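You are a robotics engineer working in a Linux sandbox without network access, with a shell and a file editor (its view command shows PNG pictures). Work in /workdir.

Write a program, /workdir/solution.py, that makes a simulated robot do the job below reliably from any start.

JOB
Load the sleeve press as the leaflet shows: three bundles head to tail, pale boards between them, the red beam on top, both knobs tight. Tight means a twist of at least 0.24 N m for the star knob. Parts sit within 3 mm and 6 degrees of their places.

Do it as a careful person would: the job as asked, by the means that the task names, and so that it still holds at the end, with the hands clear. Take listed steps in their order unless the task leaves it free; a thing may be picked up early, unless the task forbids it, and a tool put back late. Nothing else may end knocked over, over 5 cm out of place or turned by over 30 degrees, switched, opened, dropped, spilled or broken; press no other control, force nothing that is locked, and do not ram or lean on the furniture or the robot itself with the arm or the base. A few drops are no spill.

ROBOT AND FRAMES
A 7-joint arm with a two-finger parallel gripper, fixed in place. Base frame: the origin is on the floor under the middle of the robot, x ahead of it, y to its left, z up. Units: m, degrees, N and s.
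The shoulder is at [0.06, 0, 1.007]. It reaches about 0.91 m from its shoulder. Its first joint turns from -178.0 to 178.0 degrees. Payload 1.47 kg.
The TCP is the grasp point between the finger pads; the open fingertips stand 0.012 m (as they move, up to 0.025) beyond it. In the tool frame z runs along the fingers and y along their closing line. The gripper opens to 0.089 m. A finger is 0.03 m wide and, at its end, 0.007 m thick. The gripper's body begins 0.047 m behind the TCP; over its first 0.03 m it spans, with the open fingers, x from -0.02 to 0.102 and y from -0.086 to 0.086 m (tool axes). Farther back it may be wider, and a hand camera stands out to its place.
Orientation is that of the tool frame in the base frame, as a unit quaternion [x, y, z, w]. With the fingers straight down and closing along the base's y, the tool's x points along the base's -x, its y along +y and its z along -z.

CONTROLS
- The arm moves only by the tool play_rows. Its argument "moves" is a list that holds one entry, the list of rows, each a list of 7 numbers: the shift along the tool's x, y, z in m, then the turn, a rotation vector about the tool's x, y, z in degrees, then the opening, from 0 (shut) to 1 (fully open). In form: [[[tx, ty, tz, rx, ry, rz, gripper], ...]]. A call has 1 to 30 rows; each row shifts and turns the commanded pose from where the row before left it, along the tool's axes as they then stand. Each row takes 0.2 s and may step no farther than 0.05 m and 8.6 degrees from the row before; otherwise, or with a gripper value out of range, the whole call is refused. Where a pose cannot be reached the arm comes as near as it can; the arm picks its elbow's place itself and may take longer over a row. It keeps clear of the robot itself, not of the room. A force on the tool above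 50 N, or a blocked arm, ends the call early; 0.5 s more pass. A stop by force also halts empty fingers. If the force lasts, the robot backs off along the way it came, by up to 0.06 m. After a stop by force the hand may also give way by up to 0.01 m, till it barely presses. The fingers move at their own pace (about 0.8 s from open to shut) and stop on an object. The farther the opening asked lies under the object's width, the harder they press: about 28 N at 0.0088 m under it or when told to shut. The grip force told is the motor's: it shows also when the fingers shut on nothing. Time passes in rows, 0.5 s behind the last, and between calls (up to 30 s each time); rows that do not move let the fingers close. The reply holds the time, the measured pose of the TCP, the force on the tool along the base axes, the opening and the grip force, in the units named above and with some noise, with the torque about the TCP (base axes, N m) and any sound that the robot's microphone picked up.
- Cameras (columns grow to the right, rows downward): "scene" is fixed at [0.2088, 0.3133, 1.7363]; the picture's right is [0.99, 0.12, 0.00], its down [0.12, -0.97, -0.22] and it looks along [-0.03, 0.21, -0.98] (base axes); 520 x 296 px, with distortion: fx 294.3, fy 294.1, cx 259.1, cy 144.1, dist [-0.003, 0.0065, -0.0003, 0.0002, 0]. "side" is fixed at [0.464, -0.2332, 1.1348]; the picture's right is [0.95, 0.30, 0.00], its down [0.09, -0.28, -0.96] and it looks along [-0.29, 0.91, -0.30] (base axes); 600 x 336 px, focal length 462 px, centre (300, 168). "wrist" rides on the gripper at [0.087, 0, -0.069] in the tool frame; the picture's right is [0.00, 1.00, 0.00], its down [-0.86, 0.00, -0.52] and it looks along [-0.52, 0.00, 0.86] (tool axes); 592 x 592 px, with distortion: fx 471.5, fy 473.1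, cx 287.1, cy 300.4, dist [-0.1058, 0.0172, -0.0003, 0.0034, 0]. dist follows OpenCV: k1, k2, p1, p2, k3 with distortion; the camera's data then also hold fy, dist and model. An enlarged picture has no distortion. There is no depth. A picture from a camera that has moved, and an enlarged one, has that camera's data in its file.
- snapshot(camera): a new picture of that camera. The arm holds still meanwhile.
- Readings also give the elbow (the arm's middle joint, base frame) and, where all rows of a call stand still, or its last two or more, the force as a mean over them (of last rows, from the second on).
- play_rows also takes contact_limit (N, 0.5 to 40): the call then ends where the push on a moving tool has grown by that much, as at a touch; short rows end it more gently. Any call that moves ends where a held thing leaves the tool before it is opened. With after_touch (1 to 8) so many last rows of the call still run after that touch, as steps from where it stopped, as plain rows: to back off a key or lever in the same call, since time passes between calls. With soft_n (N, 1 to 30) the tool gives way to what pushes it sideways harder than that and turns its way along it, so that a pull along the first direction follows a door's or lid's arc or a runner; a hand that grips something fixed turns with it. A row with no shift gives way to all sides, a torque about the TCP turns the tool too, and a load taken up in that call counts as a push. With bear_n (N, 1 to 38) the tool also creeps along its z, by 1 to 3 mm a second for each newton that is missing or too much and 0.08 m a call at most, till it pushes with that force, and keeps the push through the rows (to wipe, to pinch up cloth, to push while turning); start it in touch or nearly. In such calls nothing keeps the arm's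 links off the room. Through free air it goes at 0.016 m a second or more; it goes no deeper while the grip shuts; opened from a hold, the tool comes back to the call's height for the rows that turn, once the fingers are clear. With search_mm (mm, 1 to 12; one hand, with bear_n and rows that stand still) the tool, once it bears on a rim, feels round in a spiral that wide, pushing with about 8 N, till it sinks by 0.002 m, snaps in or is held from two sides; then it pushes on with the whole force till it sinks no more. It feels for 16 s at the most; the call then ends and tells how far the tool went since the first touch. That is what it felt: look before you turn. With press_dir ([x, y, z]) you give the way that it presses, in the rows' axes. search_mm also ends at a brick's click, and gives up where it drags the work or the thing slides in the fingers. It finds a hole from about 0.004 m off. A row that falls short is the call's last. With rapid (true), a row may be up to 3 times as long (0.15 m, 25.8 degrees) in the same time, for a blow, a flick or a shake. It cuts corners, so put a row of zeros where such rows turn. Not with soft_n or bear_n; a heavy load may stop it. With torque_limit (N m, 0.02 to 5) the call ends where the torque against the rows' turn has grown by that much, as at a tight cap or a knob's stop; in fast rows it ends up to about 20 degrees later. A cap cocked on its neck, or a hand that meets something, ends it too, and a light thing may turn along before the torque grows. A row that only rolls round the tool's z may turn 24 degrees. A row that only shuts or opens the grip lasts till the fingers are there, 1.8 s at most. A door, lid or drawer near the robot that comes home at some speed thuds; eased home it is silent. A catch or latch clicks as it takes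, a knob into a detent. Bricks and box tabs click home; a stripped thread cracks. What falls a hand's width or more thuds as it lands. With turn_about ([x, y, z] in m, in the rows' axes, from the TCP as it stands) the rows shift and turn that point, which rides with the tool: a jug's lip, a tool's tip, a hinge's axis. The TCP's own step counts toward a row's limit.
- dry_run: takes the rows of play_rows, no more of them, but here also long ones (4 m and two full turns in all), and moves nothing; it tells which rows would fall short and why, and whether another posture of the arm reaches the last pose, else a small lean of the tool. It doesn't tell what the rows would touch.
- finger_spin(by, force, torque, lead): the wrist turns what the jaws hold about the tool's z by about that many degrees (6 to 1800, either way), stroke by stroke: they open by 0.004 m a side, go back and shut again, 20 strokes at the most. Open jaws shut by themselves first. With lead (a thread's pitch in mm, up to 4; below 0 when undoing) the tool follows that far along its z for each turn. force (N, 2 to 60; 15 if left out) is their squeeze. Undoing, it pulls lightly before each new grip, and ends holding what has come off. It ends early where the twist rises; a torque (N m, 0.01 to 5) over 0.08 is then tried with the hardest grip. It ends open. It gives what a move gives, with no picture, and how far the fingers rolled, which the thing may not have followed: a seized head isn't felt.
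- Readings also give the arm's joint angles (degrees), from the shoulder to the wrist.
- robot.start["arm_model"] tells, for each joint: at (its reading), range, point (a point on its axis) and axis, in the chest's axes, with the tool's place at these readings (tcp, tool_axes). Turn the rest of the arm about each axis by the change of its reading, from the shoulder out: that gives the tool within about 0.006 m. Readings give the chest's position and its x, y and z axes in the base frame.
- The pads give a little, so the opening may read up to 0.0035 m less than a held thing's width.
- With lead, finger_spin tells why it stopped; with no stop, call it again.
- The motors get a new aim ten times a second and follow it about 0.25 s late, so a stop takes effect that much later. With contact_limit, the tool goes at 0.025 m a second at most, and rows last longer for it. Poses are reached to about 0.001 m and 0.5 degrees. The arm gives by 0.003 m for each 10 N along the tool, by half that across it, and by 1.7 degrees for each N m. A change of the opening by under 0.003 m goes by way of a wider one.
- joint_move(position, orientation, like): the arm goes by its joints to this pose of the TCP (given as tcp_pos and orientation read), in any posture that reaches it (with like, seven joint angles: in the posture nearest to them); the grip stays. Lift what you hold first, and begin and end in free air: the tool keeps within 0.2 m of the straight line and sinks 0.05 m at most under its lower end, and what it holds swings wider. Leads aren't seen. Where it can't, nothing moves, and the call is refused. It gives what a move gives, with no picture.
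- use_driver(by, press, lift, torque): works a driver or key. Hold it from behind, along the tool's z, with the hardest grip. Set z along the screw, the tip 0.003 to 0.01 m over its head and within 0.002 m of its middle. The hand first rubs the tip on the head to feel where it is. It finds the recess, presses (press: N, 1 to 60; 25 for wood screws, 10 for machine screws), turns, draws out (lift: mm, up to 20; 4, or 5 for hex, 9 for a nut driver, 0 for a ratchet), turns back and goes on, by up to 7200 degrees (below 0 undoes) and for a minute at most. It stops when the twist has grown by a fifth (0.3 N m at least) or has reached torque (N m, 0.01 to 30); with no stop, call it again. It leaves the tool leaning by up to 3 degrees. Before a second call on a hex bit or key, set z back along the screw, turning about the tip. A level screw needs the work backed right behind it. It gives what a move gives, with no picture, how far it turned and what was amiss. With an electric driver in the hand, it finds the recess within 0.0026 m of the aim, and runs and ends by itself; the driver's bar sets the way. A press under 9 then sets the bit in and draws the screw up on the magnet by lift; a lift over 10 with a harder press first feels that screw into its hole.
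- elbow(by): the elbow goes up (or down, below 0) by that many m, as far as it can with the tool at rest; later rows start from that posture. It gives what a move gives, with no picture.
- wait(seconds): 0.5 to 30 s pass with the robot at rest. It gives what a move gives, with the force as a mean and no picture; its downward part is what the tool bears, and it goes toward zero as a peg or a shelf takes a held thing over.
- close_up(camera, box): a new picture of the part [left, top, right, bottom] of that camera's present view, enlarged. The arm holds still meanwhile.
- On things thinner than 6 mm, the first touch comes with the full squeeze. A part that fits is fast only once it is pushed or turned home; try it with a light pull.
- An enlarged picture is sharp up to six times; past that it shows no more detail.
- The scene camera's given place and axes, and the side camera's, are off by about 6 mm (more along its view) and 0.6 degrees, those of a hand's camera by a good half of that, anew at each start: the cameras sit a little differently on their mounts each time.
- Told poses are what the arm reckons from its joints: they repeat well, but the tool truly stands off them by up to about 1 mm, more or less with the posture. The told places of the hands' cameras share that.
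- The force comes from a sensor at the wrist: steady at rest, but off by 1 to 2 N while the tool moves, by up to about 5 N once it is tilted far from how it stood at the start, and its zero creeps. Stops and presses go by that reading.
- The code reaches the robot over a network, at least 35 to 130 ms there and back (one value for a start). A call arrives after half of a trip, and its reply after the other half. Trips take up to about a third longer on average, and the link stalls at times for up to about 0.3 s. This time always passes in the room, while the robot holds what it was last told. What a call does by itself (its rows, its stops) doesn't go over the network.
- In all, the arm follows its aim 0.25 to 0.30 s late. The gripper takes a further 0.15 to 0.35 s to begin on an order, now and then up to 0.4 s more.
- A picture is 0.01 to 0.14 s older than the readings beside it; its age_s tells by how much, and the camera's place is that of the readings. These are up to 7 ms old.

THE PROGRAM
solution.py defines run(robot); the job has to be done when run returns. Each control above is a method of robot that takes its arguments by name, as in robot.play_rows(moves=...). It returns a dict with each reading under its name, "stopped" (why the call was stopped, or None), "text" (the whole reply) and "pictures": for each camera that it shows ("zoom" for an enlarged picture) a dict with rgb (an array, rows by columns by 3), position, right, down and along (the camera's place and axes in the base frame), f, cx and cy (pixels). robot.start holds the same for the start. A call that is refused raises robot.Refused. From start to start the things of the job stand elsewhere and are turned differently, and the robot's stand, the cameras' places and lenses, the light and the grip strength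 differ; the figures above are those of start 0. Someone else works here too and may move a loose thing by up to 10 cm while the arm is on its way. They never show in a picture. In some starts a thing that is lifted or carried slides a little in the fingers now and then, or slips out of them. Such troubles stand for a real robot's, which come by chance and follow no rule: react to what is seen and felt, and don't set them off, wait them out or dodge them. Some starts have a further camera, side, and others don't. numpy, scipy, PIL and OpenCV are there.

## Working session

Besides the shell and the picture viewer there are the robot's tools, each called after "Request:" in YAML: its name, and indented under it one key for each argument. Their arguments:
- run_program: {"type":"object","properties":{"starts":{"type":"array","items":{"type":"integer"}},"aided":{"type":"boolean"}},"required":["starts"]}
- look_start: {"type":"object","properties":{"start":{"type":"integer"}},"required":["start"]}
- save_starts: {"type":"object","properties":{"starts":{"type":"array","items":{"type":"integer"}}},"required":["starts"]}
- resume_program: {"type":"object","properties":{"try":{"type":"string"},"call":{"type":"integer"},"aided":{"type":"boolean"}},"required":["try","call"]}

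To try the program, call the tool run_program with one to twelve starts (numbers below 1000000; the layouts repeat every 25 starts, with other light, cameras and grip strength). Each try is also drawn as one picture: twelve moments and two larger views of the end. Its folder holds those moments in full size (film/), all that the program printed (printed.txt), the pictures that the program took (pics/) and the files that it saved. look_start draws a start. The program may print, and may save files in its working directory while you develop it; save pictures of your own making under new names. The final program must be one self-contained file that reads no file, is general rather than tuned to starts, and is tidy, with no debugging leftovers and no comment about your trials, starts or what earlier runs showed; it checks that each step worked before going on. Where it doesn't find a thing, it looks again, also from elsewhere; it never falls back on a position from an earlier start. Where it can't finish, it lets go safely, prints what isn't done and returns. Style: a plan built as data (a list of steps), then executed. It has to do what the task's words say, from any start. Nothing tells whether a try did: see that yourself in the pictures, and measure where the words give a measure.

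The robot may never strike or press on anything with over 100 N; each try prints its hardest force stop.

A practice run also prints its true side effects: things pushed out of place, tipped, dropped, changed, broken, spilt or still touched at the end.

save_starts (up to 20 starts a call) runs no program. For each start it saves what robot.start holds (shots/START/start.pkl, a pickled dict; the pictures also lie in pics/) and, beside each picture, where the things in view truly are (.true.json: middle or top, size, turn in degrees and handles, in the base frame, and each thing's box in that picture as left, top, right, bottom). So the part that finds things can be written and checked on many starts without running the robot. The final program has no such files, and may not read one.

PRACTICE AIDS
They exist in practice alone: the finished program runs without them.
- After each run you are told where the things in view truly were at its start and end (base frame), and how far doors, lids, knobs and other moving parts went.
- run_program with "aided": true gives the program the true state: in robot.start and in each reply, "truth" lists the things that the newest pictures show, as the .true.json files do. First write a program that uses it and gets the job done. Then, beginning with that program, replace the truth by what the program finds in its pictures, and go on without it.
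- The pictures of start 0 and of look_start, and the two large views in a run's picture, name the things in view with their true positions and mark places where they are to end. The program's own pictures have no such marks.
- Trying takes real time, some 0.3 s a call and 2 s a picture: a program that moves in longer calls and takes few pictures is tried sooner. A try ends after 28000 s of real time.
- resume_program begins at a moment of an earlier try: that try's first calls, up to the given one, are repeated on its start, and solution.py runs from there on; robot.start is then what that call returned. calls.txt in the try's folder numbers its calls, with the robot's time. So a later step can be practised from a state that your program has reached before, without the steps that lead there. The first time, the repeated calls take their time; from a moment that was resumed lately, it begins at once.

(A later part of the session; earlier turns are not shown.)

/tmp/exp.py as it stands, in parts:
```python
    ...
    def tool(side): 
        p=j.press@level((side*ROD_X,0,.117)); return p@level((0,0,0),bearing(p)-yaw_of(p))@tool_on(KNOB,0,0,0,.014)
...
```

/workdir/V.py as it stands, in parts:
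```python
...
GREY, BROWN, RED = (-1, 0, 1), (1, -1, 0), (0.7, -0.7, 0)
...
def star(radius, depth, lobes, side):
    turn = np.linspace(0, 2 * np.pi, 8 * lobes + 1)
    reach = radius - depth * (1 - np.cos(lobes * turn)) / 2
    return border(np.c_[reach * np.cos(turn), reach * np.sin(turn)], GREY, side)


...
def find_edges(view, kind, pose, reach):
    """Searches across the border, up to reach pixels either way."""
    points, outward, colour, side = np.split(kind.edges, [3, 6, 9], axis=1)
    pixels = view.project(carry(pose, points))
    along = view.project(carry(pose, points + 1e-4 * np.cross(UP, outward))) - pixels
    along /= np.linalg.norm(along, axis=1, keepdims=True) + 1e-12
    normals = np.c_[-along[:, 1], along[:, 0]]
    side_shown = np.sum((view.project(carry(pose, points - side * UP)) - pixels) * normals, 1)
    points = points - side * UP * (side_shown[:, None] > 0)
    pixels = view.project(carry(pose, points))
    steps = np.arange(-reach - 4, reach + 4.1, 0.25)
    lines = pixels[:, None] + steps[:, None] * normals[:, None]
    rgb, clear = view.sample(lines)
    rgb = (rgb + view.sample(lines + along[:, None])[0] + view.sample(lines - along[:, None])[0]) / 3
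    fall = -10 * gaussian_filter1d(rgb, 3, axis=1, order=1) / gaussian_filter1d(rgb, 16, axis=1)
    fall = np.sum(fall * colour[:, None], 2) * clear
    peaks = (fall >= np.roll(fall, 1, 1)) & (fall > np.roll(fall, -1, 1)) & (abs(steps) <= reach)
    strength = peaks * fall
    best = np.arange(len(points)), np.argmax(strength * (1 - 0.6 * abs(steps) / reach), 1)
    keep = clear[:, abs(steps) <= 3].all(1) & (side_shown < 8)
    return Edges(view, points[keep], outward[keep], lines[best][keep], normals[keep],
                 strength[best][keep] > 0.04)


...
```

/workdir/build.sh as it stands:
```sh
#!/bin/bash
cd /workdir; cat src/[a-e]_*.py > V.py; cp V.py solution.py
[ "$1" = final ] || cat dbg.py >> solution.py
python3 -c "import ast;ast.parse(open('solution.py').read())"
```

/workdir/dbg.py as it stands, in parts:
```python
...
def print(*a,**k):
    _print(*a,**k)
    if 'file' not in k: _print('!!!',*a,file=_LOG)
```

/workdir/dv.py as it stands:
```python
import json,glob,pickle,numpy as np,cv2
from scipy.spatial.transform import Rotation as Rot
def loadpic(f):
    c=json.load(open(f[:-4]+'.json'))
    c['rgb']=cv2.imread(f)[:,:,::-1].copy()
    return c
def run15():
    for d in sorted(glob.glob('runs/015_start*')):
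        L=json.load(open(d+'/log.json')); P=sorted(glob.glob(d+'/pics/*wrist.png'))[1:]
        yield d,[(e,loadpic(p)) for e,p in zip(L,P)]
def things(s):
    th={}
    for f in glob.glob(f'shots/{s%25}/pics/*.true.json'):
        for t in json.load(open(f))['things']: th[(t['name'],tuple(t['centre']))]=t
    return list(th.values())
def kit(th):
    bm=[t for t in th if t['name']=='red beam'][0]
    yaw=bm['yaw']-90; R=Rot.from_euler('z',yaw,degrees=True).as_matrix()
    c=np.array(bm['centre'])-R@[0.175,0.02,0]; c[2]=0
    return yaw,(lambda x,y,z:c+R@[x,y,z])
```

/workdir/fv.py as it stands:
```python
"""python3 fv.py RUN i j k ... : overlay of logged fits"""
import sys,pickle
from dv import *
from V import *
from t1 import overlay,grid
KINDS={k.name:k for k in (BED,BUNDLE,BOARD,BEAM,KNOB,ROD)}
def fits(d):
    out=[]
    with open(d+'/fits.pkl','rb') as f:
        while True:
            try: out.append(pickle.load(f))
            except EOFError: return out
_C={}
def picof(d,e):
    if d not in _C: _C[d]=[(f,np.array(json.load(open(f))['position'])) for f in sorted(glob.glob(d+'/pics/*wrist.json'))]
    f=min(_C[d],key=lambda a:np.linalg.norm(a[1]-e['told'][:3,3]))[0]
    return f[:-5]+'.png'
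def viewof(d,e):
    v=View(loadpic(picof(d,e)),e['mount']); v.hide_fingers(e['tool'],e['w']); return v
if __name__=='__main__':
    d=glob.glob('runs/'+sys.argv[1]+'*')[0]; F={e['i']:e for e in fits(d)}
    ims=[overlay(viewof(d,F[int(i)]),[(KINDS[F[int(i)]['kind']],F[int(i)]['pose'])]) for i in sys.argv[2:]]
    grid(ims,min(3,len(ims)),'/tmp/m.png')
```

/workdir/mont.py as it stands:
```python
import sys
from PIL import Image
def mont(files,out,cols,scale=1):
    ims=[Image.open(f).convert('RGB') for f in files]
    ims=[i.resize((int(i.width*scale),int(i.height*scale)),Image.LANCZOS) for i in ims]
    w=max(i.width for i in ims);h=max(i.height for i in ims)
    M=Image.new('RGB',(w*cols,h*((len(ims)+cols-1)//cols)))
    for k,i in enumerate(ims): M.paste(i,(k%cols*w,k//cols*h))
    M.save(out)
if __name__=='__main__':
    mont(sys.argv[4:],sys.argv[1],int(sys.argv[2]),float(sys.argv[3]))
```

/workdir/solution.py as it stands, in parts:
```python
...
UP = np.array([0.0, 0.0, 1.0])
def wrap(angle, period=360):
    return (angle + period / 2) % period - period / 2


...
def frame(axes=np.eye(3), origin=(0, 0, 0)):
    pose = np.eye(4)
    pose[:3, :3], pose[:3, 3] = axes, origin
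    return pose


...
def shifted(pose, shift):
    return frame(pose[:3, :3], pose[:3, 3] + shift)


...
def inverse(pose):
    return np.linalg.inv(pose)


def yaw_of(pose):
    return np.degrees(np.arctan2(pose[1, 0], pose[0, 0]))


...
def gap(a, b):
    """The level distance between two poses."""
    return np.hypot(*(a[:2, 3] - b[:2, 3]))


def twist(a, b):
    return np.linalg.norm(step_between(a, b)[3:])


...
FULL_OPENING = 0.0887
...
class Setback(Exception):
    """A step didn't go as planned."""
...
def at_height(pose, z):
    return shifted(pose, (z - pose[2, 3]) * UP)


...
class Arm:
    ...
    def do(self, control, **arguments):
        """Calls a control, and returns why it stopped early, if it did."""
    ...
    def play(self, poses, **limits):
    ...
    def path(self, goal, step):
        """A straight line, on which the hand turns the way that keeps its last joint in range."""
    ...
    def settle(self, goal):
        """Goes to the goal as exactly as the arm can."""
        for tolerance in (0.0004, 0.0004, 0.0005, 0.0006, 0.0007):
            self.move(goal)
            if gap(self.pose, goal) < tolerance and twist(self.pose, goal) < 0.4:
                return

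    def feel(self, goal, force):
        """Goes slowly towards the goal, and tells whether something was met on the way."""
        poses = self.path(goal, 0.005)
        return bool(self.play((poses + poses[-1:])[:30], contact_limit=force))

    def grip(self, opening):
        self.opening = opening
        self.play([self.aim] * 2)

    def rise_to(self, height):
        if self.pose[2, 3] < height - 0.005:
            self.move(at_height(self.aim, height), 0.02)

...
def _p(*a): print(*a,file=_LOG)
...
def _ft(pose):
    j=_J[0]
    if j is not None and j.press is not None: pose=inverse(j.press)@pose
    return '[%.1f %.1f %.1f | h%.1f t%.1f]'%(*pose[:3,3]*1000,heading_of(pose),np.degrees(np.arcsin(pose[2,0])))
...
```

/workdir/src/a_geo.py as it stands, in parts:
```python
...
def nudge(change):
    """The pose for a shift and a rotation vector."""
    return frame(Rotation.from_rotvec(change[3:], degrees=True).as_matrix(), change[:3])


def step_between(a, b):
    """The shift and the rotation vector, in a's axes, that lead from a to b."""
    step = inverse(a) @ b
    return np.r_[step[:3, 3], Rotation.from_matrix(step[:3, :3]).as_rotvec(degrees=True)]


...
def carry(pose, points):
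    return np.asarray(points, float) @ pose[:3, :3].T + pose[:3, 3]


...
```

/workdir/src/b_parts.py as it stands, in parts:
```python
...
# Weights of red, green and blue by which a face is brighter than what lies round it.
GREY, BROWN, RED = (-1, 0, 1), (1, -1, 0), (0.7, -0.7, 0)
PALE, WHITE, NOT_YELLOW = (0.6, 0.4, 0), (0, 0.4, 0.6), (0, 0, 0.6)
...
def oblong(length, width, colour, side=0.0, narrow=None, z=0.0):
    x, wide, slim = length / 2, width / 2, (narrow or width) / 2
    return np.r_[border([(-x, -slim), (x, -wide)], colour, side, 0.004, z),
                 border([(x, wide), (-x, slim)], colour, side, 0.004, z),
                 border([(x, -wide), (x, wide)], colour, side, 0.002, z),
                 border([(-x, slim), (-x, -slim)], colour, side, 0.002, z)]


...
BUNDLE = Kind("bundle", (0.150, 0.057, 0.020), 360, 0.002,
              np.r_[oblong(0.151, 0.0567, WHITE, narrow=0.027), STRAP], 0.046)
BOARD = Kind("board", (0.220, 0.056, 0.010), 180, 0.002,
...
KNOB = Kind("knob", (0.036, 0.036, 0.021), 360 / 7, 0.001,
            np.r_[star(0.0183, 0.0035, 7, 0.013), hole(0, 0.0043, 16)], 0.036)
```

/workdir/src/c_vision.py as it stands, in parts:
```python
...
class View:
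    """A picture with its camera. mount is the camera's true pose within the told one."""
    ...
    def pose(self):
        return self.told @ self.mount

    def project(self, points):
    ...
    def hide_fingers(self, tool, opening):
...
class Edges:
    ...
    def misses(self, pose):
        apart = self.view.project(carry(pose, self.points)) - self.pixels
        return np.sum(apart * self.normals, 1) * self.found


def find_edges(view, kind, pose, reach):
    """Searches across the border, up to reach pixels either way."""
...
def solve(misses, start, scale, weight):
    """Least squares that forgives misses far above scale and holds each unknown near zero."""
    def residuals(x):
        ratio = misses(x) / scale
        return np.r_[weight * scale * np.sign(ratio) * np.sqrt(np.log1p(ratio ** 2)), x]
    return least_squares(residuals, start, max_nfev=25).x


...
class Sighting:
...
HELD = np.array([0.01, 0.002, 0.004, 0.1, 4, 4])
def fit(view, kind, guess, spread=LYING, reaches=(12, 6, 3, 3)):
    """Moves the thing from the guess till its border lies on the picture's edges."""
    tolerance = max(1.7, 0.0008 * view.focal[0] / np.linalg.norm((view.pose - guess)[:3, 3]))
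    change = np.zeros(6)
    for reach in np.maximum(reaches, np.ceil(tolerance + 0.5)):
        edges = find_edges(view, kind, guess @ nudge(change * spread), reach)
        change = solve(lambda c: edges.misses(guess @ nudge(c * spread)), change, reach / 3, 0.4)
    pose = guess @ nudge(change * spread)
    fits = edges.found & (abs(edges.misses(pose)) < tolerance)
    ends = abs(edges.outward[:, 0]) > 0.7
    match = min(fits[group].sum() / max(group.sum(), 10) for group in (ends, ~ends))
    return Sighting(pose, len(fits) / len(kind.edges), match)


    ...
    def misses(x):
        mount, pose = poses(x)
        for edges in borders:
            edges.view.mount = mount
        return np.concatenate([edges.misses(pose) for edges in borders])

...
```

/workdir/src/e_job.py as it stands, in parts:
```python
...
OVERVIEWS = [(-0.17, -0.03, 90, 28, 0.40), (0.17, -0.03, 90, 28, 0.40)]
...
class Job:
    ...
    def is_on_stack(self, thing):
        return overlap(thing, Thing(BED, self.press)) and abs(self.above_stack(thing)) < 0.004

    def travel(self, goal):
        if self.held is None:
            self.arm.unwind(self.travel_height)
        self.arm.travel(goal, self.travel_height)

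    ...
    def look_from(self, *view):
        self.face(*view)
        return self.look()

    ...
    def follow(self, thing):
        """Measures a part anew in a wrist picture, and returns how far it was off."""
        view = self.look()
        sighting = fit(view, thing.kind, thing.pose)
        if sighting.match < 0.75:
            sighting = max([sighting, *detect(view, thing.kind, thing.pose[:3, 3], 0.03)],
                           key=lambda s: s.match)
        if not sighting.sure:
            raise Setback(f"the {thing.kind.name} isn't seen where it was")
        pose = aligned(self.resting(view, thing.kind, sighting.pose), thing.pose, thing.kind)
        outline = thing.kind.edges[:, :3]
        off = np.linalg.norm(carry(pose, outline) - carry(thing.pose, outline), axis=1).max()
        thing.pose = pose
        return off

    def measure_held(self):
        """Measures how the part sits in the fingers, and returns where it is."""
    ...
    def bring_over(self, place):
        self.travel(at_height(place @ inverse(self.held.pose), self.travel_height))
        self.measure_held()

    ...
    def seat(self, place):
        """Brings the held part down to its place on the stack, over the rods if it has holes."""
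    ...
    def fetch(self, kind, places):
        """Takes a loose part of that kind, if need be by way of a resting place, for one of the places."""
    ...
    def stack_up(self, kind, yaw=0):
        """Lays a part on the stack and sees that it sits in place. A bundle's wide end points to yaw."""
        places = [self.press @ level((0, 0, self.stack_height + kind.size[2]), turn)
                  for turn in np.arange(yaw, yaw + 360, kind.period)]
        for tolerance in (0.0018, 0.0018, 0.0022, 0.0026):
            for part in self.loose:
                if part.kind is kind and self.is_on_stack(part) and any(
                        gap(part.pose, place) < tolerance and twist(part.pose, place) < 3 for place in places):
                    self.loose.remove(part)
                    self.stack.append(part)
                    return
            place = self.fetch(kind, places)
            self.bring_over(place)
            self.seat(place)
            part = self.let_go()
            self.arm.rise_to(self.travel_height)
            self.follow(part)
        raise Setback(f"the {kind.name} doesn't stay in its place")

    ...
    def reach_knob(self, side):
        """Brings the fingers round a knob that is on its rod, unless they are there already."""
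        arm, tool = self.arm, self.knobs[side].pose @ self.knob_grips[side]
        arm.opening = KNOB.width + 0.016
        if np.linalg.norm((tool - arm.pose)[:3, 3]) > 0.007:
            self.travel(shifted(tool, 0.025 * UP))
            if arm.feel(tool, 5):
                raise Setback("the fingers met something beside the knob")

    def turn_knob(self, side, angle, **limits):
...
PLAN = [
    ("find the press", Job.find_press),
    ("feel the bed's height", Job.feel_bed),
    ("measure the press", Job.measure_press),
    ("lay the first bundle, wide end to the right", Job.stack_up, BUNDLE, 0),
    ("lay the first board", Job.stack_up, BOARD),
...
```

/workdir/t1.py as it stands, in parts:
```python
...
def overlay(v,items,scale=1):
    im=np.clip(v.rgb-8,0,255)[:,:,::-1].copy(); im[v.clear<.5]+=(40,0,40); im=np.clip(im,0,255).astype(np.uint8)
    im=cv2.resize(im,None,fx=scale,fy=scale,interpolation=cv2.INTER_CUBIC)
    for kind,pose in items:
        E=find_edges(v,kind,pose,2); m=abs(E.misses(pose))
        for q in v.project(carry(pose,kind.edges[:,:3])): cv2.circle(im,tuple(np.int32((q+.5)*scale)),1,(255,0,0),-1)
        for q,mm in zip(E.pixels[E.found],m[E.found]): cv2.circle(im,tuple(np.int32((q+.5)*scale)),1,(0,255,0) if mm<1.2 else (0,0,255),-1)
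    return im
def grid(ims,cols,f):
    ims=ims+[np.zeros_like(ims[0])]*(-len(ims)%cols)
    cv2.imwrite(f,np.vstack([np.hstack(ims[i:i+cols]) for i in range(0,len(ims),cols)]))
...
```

View /tmp/m.png

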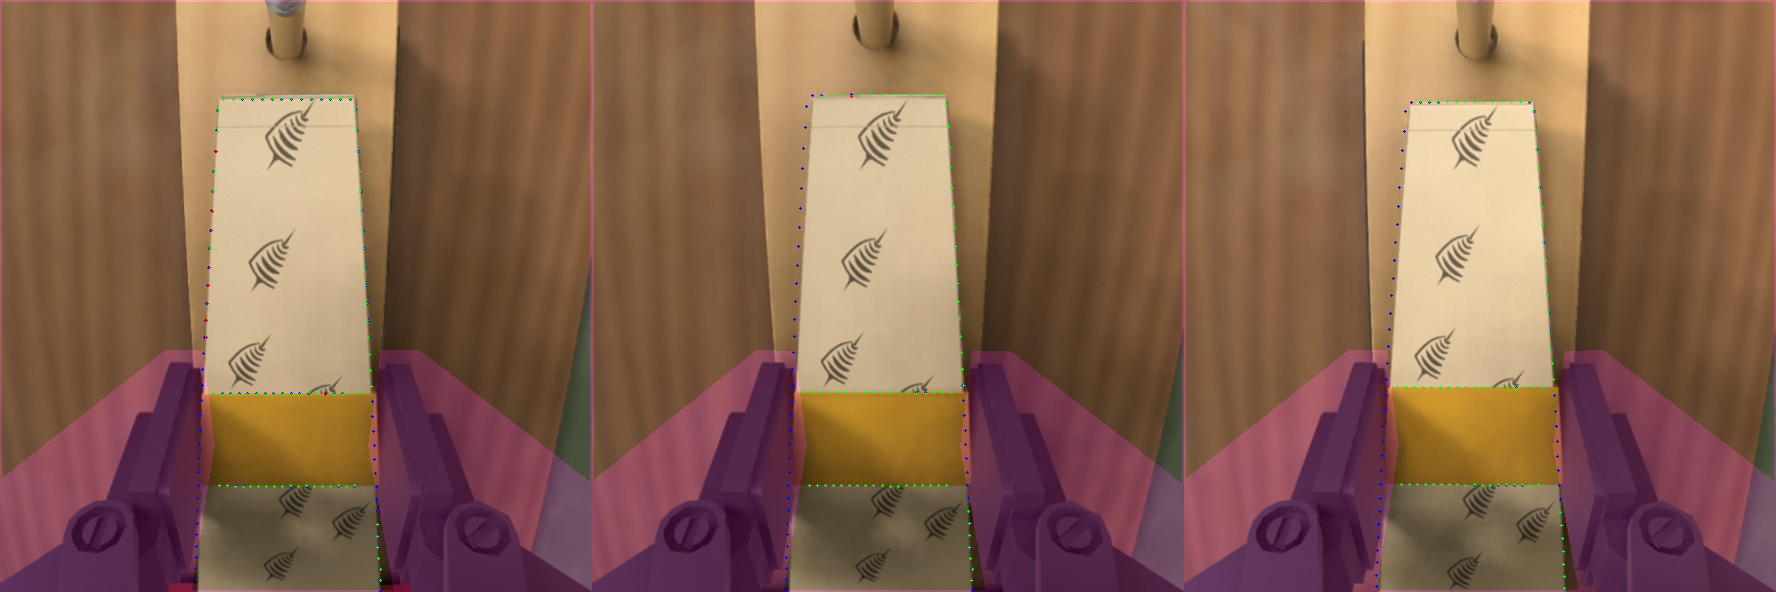

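```bash
cd /workdir && cat > t10.py <<'E'
from fv import *
import collections
# residuals (mm, + = real edge outside the model) by edge group for in-hand / lying bundle fits
R=collections.defaultdict(list)
for d in sorted(glob.glob('runs/026*')):
    for e in fits(d):
        if e['kind']!='bundle': continue
        v=viewof(d,e); pose=e['pose']
        s=fit(v,BUNDLE,pose,reaches=(3,))
        if s.match<0.6: continue
        E=find_edges(v,BUNDLE,pose,6); m=E.misses(pose)
        # px per mm along outward
        a=np.sum((v.project(carry(pose,E.points+0.001*E.outward))-v.project(carry(pose,E.points)))*E.normals,1)
        mm=-m/a
        dist=np.linalg.norm((v.pose-pose)[:3,3])
        key=(e['n'],'near' if dist<0.15 else 'far', 'narrow ahead' if (pose[:3,0]@e['tool'][:3,0])<0 else 'wide ahead')
        g=lambda k:np.median(mm[k&E.found]) if (k&E.found).sum()>3 else np.nan
        x,y=E.points[:,0],E.points[:,1]; L=abs(E.outward[:,1])>.7
        R[key].append([g(L&(y>0)&(x<-.02)),g(L&(y<0)&(x<-.02)),g(L&(y>0)&(x>.02)),g(L&(y<0)&(x>.02)),g(~L&(x<-.05)),g(~L&(x>.05)),g(~L&(x<0)&(x>-.05)),g(~L&(x>0)&(x<.05))])
print('nar+ nar- wide+ wide- | nar end, wide end, strap-, strap+')
for k,r in sorted(R.items()):
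    r=np.array(r); print(k,len(r),'\n  ',np.nanmean(r,0).round(2),'\n  ',np.nanstd(r,0).round(2))
E
python3 t10.py 2>&1 | grep -v Warn
```

```text
  r=np.array(r); print(k,len(r),'\n  ',np.nanmean(r,0).round(2),'\n  ',np.nanstd(r,0).round(2))
  var = nanvar(a, axis=axis, dtype=dtype, out=out, ddof=ddof,
nar+ nar- wide+ wide- | nar end, wide end, strap-, strap+
('follow', 'far', 'narrow ahead') 56 
   [-0.26 -0.22 -0.06 -0.05  0.18  0.    0.15  0.03] 
   [0.09 0.07 0.07 0.07 0.09 0.   0.1  0.09]
('follow', 'far', 'wide ahead') 24 
   [-0.23 -0.21 -0.09 -0.08  0.    0.07 -0.08  0.11] 
   [0.09 0.06 0.06 0.05 0.02 0.04 0.11 0.07]
('follow', 'near', 'narrow ahead') 48 
   [-0.47 -0.22 -0.38 -0.17  0.15  0.    0.08 -0.03] 
   [0.14 0.08 0.15 0.05 0.07 0.   0.03 0.04]
('follow', 'near', 'wide ahead') 20 
   [-0.47 -0.28 -0.18 -0.14 -0.01  0.05 -0.12  0.09] 
   [0.17 0.07 0.03 0.04 0.04 0.01 0.07 0.03]
('measure_held', 'near', 'narrow ahead') 106 
   [-0.23 -0.3  -0.21 -0.16  0.12   nan  0.12  0.02] 
   [0.15 0.2  0.19 0.14 0.11  nan 0.05 0.03]
('measure_held', 'near', 'wide ahead') 38 
   [-0.77 -0.48 -0.12 -0.09   nan  0.04 -0.06  0.08] 
   [0.35 0.32 0.06 0.05  nan 0.02 0.04 0.03]
```

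```bash
cd /workdir && cp -r src src_bak2 && python3 - <<'E'
import re
p='src/b_parts.py'; s=open(p).read()
s=s.replace("oblong(0.151, 0.0567, WHITE, narrow=0.027)","oblong(0.1512, 0.0565, WHITE, narrow=0.0262)")
open(p,'w').write(s)
p='src/c_vision.py'; s=open(p).read()
s=s.replace("""    for reach in np.maximum(reaches, np.ceil(tolerance + 0.5)):
        edges = find_edges(view, kind, guess @ nudge(change * spread), reach)
        change = solve(lambda c: edges.misses(guess @ nudge(c * spread)), change, reach / 3, 0.4)""","""    for reach in np.maximum(reaches, np.ceil(1.5 * tolerance)):
        edges = find_edges(view, kind, guess @ nudge(change * spread), reach)
        change = solve(lambda c: edges.misses(guess @ nudge(c * spread)), change, reach / 3, 0.4)""")
open(p,'w').write(s)
E
./build.sh; cat > t11.py <<'E'
from fv import *
import collections
M=collections.defaultdict(list)
for d in sorted(glob.glob('runs/026*')):
    for e in fits(d):
        if e['n'] not in('measure_held',): continue
        v=viewof(d,e); k=KINDS[e['kind']]
        s=fit(v,k,e['guess'],*e['a']); M[e['kind']].append(s.match)
        dd=step_between(e['pose'],s.pose)
        if s.match<0.72 or np.hypot(*dd[:2])>0.0006: print(d[-4:],e['i'],e['kind'],round(s.match,2),(dd[:3]*1000).round(1),dd[3:].round(1))
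for k,m in M.items(): print(k,np.percentile(m,[5,25,50]).round(2))
E
python3 t11.py
```

```text
1001 15 board 0.72 [ 0.  0. -0.] [0. 0. 0.]
1001 16 board 0.72 [-0.  0.  0.] [ 0. -0.  0.]
1002 15 board 0.69 [ 0. -0.  0.] [0. 0. 0.]
1002 16 board 0.72 [ 0. -0.  0.] [-0. -0. -0.]
1002 58 knob 0.57 [0.1 0.  0.1] [-0.   0.2  0.4]
1003 15 board 0.72 [ 0. -0. -0.] [-0. -0.  0.]
1005 24 board 0.72 [-0.  0. -0.] [-0. -0. -0.]
1005 29 bundle 0.09 [-0.1  0.   0.9] [-0.   0.4 -0. ]
1005 59 knob 0.55 [ 0.1 -0.   0. ] [ 0.   0.1 -0.4]
1005 60 knob 0.62 [-0.1 -0.1 -0.1] [0.  0.1 0.1]
1005 67 knob 0.55 [-0.2 -0.  -0.1] [0.  0.9 0.2]
1007 8 bundle 0.08 [-1.2  0.   1.2] [-0.   0.6  0. ]
1007 21 board 0.69 [-0. -0.  0.] [-0. -0. -0.]
1007 69 knob 0.48 [0.  0.  0.1] [0.  0.  0.1]
1009 6 bundle 1.0 [-0.6  0.   1. ] [0.  0.8 0. ]
1009 17 board 0.72 [-0. -0. -0.] [ 0. -0.  0.]
1009 18 board 0.72 [-0.  0. -0.] [-0. -0.  0.]
1009 53 knob 0.57 [0.9 0.2 0.8] [ 0.  -0.4  3.2]
1009 54 knob 0.86 [1.3 0.3 1.2] [-0.  -0.8  1.6]
1009 60 knob 0.68 [-0.2 -0.1 -0.2] [ 0.   0.2 -0.3]
1010 18 board 0.66 [ 0.  0. -0.] [ 0. -0. -0.]
1010 19 board 0.69 [ 0. -0. -0.] [-0.  0. -0.]
1010 56 knob 0.52 [0.  0.  0.1] [ 0.  -0.2  0.1]
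1010 66 knob 0.52 [-0.1 -0.1 -0.1] [0.  0.2 0.1]
1011 29 board 0.72 [-0.  0. -0.] [ 0. -0. -0.]
1011 58 knob 0.68 [0.2 0.2 0.2] [-0.  -0.1 -0.1]
1011 59 knob 0.67 [-0. -0. -0.] [-0.  -0.1  0. ]
1011 61 knob 0.94 [-0.7 -0.3 -0.7] [-0.   0.5  0.3]
1012 7 bundle 0.08 [-1.2  0.   1.3] [-0.   0.7 -0. ]
1012 17 board 0.66 [-0. -0. -0.] [-0. -0.  0.]
1013 16 board 0.66 [ 0. -0.  0.] [-0.  0.  0.]
1013 62 knob 0.61 [-0.7 -0.  -0.6] [-0.   0.4 -0.1]
1013 63 knob 0.59 [-0.1  0.  -0.1] [-0.   0.1 -0. ]
1014 22 board 0.62 [-0.  0. -0.] [ 0. -0.  0.]
1014 23 board 0.72 [-0.  0.  0.] [ 0. -0.  0.]
1021 7 bundle 0.12 [ 0.2 -0.3 -0.8] [-0.  -2.8  0.6]
1021 17 board 0.72 [ 0. -0.  0.] [-0.  0.  0.]
1021 42 bundle 0.43 [-1.4 -0.1  1.9] [0.  1.3 0.1]
1021 54 knob 0.43 [-0.1 -0.  -0.2] [-0.  -0.3  1.6]
1021 63 knob 0.52 [0.  0.  0.1] [-0.   0.5 -0. ]
bundle [0.94 0.98 1.  ]
board [0.69 0.75 0.98]
beam [0.87 0.92 0.92]
knob [0.52 0.75 0.89]
```

```bash
cd /workdir && for a in "1005 29" "1007 8" "1012 7" "1021 7"; do set -- $a; grep -A1 "fit#$2 " runs/026_start$1/dbg.txt | cut -c1-110;  done; cat > t12.py <<'E'
from fv import *
ims=[]
for a in sys.argv[1:]:
    r,i=a.split(':'); d=glob.glob('runs/*'+r)[-1]; e=[e for e in fits(d) if e['i']==int(i)][0]
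    v=viewof(d,e); k=KINDS[e['kind']]; s=fit(v,k,e['guess'],*e['a'])
    v.rgb=255*(v.rgb/255)**0.6
    im=overlay(viewof(d,e),[(k,s.pose)],2); im=(255*(im/255)**0.6).astype(np.uint8)
    c=np.int32(v.project(s.pose[None,:3,3])[0]*2); im=np.pad(im,((260,260),(260,260),(0,0)))
    ims.append(im[c[1]:c[1]+520,c[0]:c[0]+520].copy())
grid(ims,3,'/tmp/m.png')
E
python3 t12.py 1021:54 1007:69 1010:56 1005:59 1002:58 1011:61
```

```text
    fit#29 measure_held bundle [-1.2 -0.0 144.6 | 179.9 p-0.3 r-0.1] 0.73/0.11
> measure_held bundle [-6.3 -0.1 147.3 | 179.9 p0.1 r-0.1] in hand [ 7.2  0.1 11.7]
    fit#8 measure_held bundle [3.1 -0.2 143.4 | 0.1 p-0.4 r-0.0] 0.58/0.04
> measure_held bundle [4.9 -0.1 147.8 | 0.5 p-0.6 r-0.0] in hand [-3.4 -0.3  8.3]
    fit#7 measure_held bundle [3.6 0.3 28.9 | -0.0 p0.3 r-0.0] 0.60/0.38
> measure_held bundle [3.9 0.1 32.3 | -0.0 p0.2 r-0.0] in hand [-2.  -0.6  8.4]
    fit#7 measure_held bundle [0.4 -1.6 144.6 | -0.8 p2.7 r-0.0] 0.56/0.10
> measure_held bundle [5.5 -2.3 148.2 | -0.4 p-1.0 r-0.0] in hand [-3.4 -1.7  8.5]
```

View /tmp/m.png

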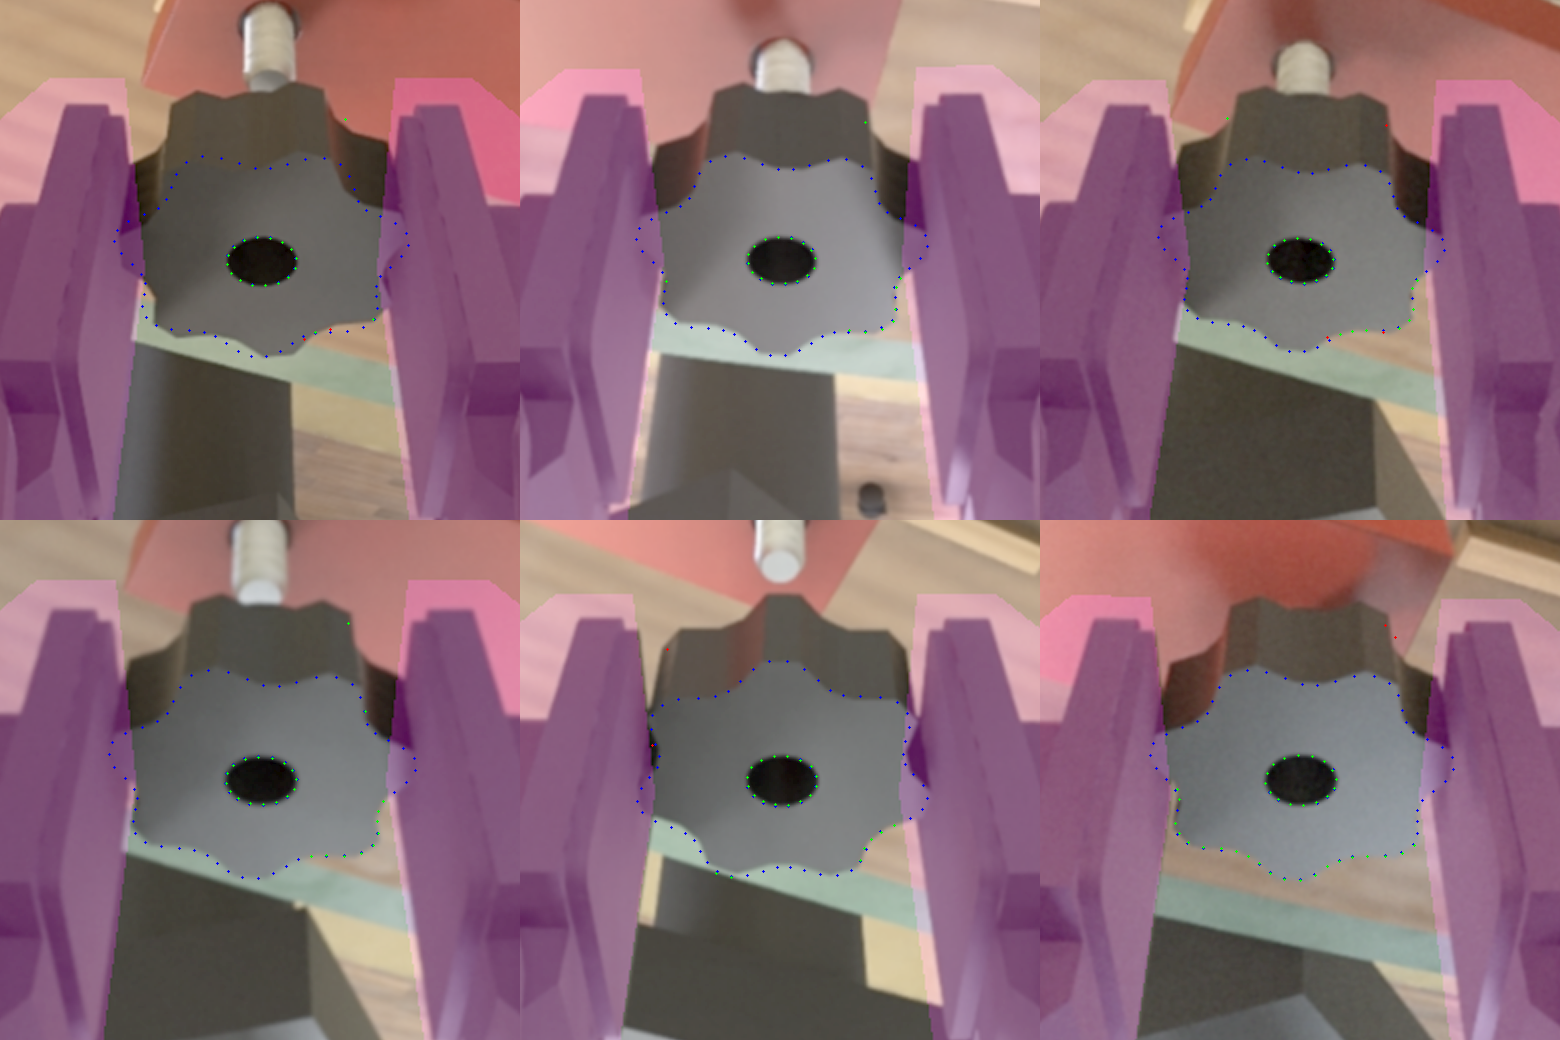

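```bash
cd /workdir && cat > t13.py <<'E'
from fv import *
import V, collections, dataclasses
src=open('V.py').read()
data=[]
for d in sorted(glob.glob('runs/026*')):
    for e in fits(d):
        if e['kind']=='knob': data.append((d,e,viewof(d,e)))
for name,subs in [('now',[]),('side',[('& (side_shown < 8)','')]),('side+col',[('& (side_shown < 8)',''),('reach * np.sin(turn)], GREY, side)','reach * np.sin(turn)], (-0.8, -0.4, 0.9), side)')]),('side+col2',[('& (side_shown < 8)',''),('reach * np.sin(turn)], GREY, side)','reach * np.sin(turn)], (-0.7, -0.4, 0.6), side)')])]:
    s=src
    for a,b in subs: assert a in s; s=s.replace(a,b)
    G={'__name__':'V'}; exec(s,G); M=collections.defaultdict(list)
    for d,e,v in data:
        r=G['fit'](v,G['KNOB'],e['guess'],*e['a']); dd=step_between(e['guess'],r.pose)
        M[e['n']].append([r.match,dd[2]*1000,dd[4]])
    print(name)
    for k,m in M.items(): m=np.array(m); print('  ',k,len(m),np.percentile(m[:,0],[2,10,25,50]).round(2),'dz',m[:,1].mean().round(1),m[:,1].std().round(1),'pitch',m[:,2].mean().round(1),m[:,2].std().round(1))
E
python3 t13.py; python3 mont.py /tmp/m.png 4 0.75 $(ls runs/026*/pics/000_scene.png)
```

```text
now
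   follow 75 [0.73 0.76 0.79 0.85] dz -0.8 0.5 pitch -0.1 0.1
   measure_held 77 [0.5  0.57 0.75 0.89] dz -0.4 0.7 pitch -0.1 1.8
   detect 72 [0.85 0.88 0.9  0.92] dz -0.3 0.5 pitch 0.0 0.1
side
   follow 75 [0.66 0.68 0.71 0.76] dz -0.9 0.6 pitch -0.0 0.1
   measure_held 77 [0.62 0.66 0.77 0.83] dz -1.1 0.8 pitch 0.5 1.8
   detect 72 [0.75 0.79 0.82 0.88] dz -0.0 0.4 pitch 0.0 0.1
side+col
   follow 75 [0.75 0.79 0.85 0.85] dz -0.2 0.5 pitch -0.1 0.1
   measure_held 77 [0.6  0.74 0.84 0.88] dz -0.1 0.6 pitch -0.1 1.6
   detect 72 [0.85 0.85 0.88 0.91] dz 0.3 0.3 pitch -0.0 0.1
side+col2
   follow 75 [0.74 0.79 0.85 0.87] dz -0.2 0.4 pitch -0.1 0.1
   measure_held 77 [0.6  0.7  0.85 0.9 ] dz 0.1 0.6 pitch -0.3 1.6
   detect 72 [0.78 0.82 0.85 0.89] dz 0.4 0.4 pitch -0.0 0.1
```

View /tmp/m.png

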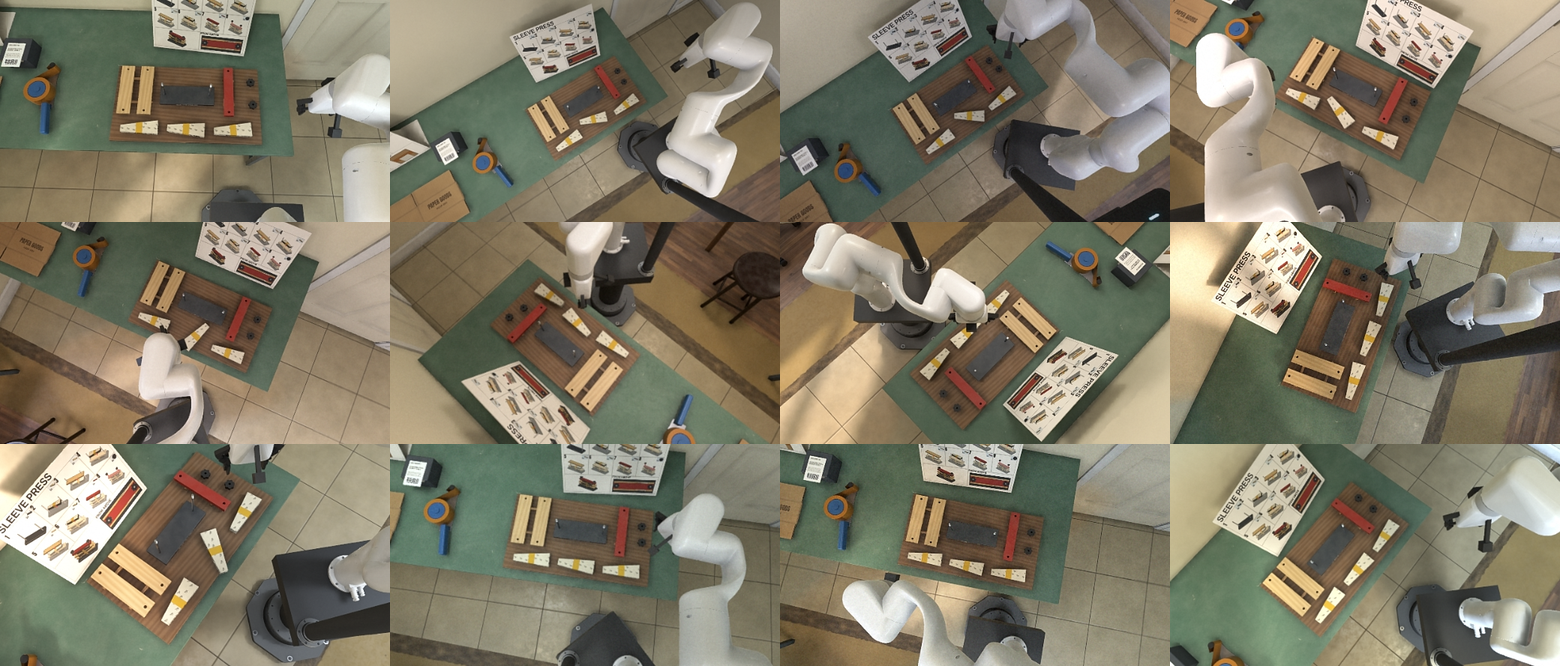

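```bash
cd /workdir && python3 - <<'E'
def sub(p,a,b):
    s=open(p).read(); assert a in s,a; open(p,'w').write(s.replace(a,b))
sub('src/b_parts.py','reach * np.sin(turn)], GREY, side)','reach * np.sin(turn)], BLACK, side)')
sub('src/b_parts.py','GREY, BROWN, RED = (-1, 0, 1), (1, -1, 0), (0.7, -0.7, 0)','GREY, BLACK, BROWN, RED = (-1, 0, 1), (-0.8, -0.4, 0.9), (1, -1, 0), (0.7, -0.7, 0)')
sub('src/c_vision.py','& (side_shown < 8)','& ((side_shown < 8) | (kind is KNOB))')
sub('src/e_job.py','''        if sighting.match < 0.75:
            slid = [guess @ nudge((x, 0, 0, 0, pitch, 0)) for x in (-0.008, 0, 0.008) for pitch in (-6, 0, 6)]
            sighting = max([sighting, *(fit(view, kind, pose, HELD, (24, 12, 6, 3, 3)) for pose in slid)],
                           key=lambda s: s.match)
''','''        for pitch in (0, -6, 6):
            if sighting.match < 0.7:
                slid = max((fit(view, kind, guess @ nudge((x, 0, 0, 0, pitch, 0)), HELD)
                            for x in np.arange(-0.012, 0.013, 0.003)), key=lambda s: s.match)
                sighting = slid if slid.match > sighting.match + 0.15 else sighting
''')
sub('src/e_job.py','''        for tolerance in (0.0018, 0.0018, 0.0022, 0.0026):
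            for part in self.loose:
                if part.kind is kind and self.is_on_stack(part) and any(
                        gap(part.pose, place) < tolerance and twist(part.pose, place) < 3 for place in places):
                    self.loose.remove(part)
                    self.stack.append(part)
                    return
            place = self.fetch(kind, places)
            self.bring_over(place)
            self.seat(place)
''','''        for tolerance in (0.0014, 0.0014, 0.0018, 0.0022, 0.0025) if kind is BUNDLE else [0.0025] * 4:
            for part in self.loose:
                if part.kind is kind and self.is_on_stack(part) and any(
                        gap(part.pose, place) < tolerance and twist(part.pose, place) < 3 for place in places):
                    self.loose.remove(part)
                    self.stack.append(part)
                    return
            place = self.fetch(kind, places)
            if gap(self.taken_from, place) < 0.01 and twist(self.taken_from, place) < 8:
                self.measure_held()
            else:
                self.bring_over(place)
            self.seat(place)
''')
sub('src/e_job.py','''        if np.linalg.norm((tool - arm.pose)[:3, 3]) > 0.007:
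            self.travel(shifted(tool, 0.025 * UP))
            if arm.feel(tool, 5):
                raise Setback("the fingers met something beside the knob")
''','''        if np.linalg.norm((tool - arm.pose)[:3, 3]) > 0.014:
            self.travel(shifted(tool, 0.025 * UP))
            if arm.feel(tool, 5):
                raise Setback("the fingers met something beside the knob")
        elif gap(tool, arm.pose) > 0.0025:
            arm.grip(arm.opening)
            arm.settle(frame(arm.aim[:3, :3], tool[:3, 3]))
''')
E
cat > inject.py <<'E'

# ---- dev: induced drops
import zlib as _z, json as _js
_R=[None]; _DONE={}
_bo=Job.bring_over
def _truth(job,tag):
    out=[]
    for t in job.arm.reply.get('truth') or []:
        if any(n in t['name'] for n in('bundle','pressing','beam','knob')):
            c=carry(inverse(job.press),t['centre'])*1000
            out.append(f"{t['name'].split()[-1]}({c[0]:.0f},{c[1]:.0f},{c[2]:.0f} y{wrap(t['yaw']-yaw_of(job.press)):.0f} t{t['tilt']})")
    _p('TRUTH',tag,*out)
_lk=Job.look
def _look(self):
    r=self.arm.robot.snapshot(camera='wrist'); _N[0]+=1; _p(f"  {_N[0]} snapshot wrist")
    view=View(r['pictures']['wrist'],self.mount); view.hide_fingers(self.arm.pose,self.arm.width)
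    _TR[:]=r.get('truth') or []
    with open('views.pkl','ab') as f: _pk.dump(dict(n=_N[0],who=[_sys._getframe(i).f_code.co_name for i in (1,2,3)],told=view.told,mount=view.mount,tool=self.arm.pose,w=self.arm.width,press=self.press,truth=list(_TR),stack=[(t.kind.name,t.pose) for t in self.stack],knobs={s:t.pose for s,t in self.knobs.items()},loose=[(t.kind.name,t.pose) for t in self.loose]),f)
    return view
_TR=[]
Job.look=_look
def _drop(self,place):
    arm=self.arm; kind=self.held.kind
    if _R[0] is None: _R[0]=np.random.default_rng(_z.crc32(arm.robot.start['pictures']['wrist']['rgb'].tobytes()))
    key=(len(self.stack),len(self.knobs))
    if key not in _DONE:
        _DONE[key]=1
        if _R[0].random()<P_DROP[kind.name]:
            goal=at_height(place@inverse(self.held.pose),self.travel_height)
            arm.rise_to(self.travel_height)
            poses=arm.path(goal,0.03); u=_R[0].random()*U_MAX; k=int(u*len(poses))
            if k>3: arm.play(poses[:k-3]); poses=poses[k-3:]; k=3
            poses=poses[:k+4]
            rows=[[*map(float,step_between(a,b)),0.0 if i<k-1 else (kind.width+0.02)/FULL_OPENING] for i,(a,b) in enumerate(zip([arm.aim,*poses],poses))]
            arm.do('play_rows',moves=[rows]); arm.opening=FULL_OPENING; self.held=None
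            arm.do('wait',seconds=2)
            _p('DROP',kind.name,round(u,2),_ft(arm.pose)); _DONE['new']=1
            raise Setback(f"injected drop of the {kind.name}")
    return _bo(self,place)
Job.bring_over=_drop
_lp=Job.list_parts
def _list(self,views):
    _lp(self,views)
    if _DONE.get('new'):
        for t in _TR: _SEEN[(t['name'],tuple(t['centre']))]=t
_SEEN={}
Job.list_parts=_list
_sv=Job.survey
def _survey(self):
    _SEEN.clear()
    if not _DONE.get('new'): return _sv(self)
    self.look_from(*OVERVIEWS[0])
    for t in _TR: _SEEN[(t['name'],tuple(t['centre']))]=t
    try: _sv(self)
    finally:
        _DONE['new']=0
        self.arm.reply=dict(self.arm.reply,truth=[t for t in _SEEN.values()]); _truth(self,'')
    if EXTRA:
        for t in list(_SEEN.values()):
            if t['tilt']>2 and any(n in t['name'] for n in('bundle','pressing','beam','knob')):
                x,y,_=carry(inverse(self.press),t['centre'])
                for h,ti in((30,25),(90,10),(150,25),(210,20)):
                    try: self.look_from(x,y,h,ti,0.25 if 'knob' in t['name'] else 0.3)
                    except Setback as s: _p('extra view',s)
Job.survey=_survey
PLAN[:]=[s for s in PLAN if not s[0].startswith(('run the','tighten','check'))]
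E
cat > mkinj.sh <<'E'
#!/bin/bash
# mkinj.sh 'settings' : solution.py with induced drops
cd /workdir; ./build.sh; cat inject.py >> solution.py; echo "$1" >> solution.py
E
chmod +x mkinj.sh; ./mkinj.sh 'P_DROP=dict(bundle=.8,board=.8,beam=.9,knob=1); U_MAX=.6; EXTRA=1; ATTEMPTS=3'; python3 -c "import ast;ast.parse(open('solution.py').read())"
```

```text
(no output)
```

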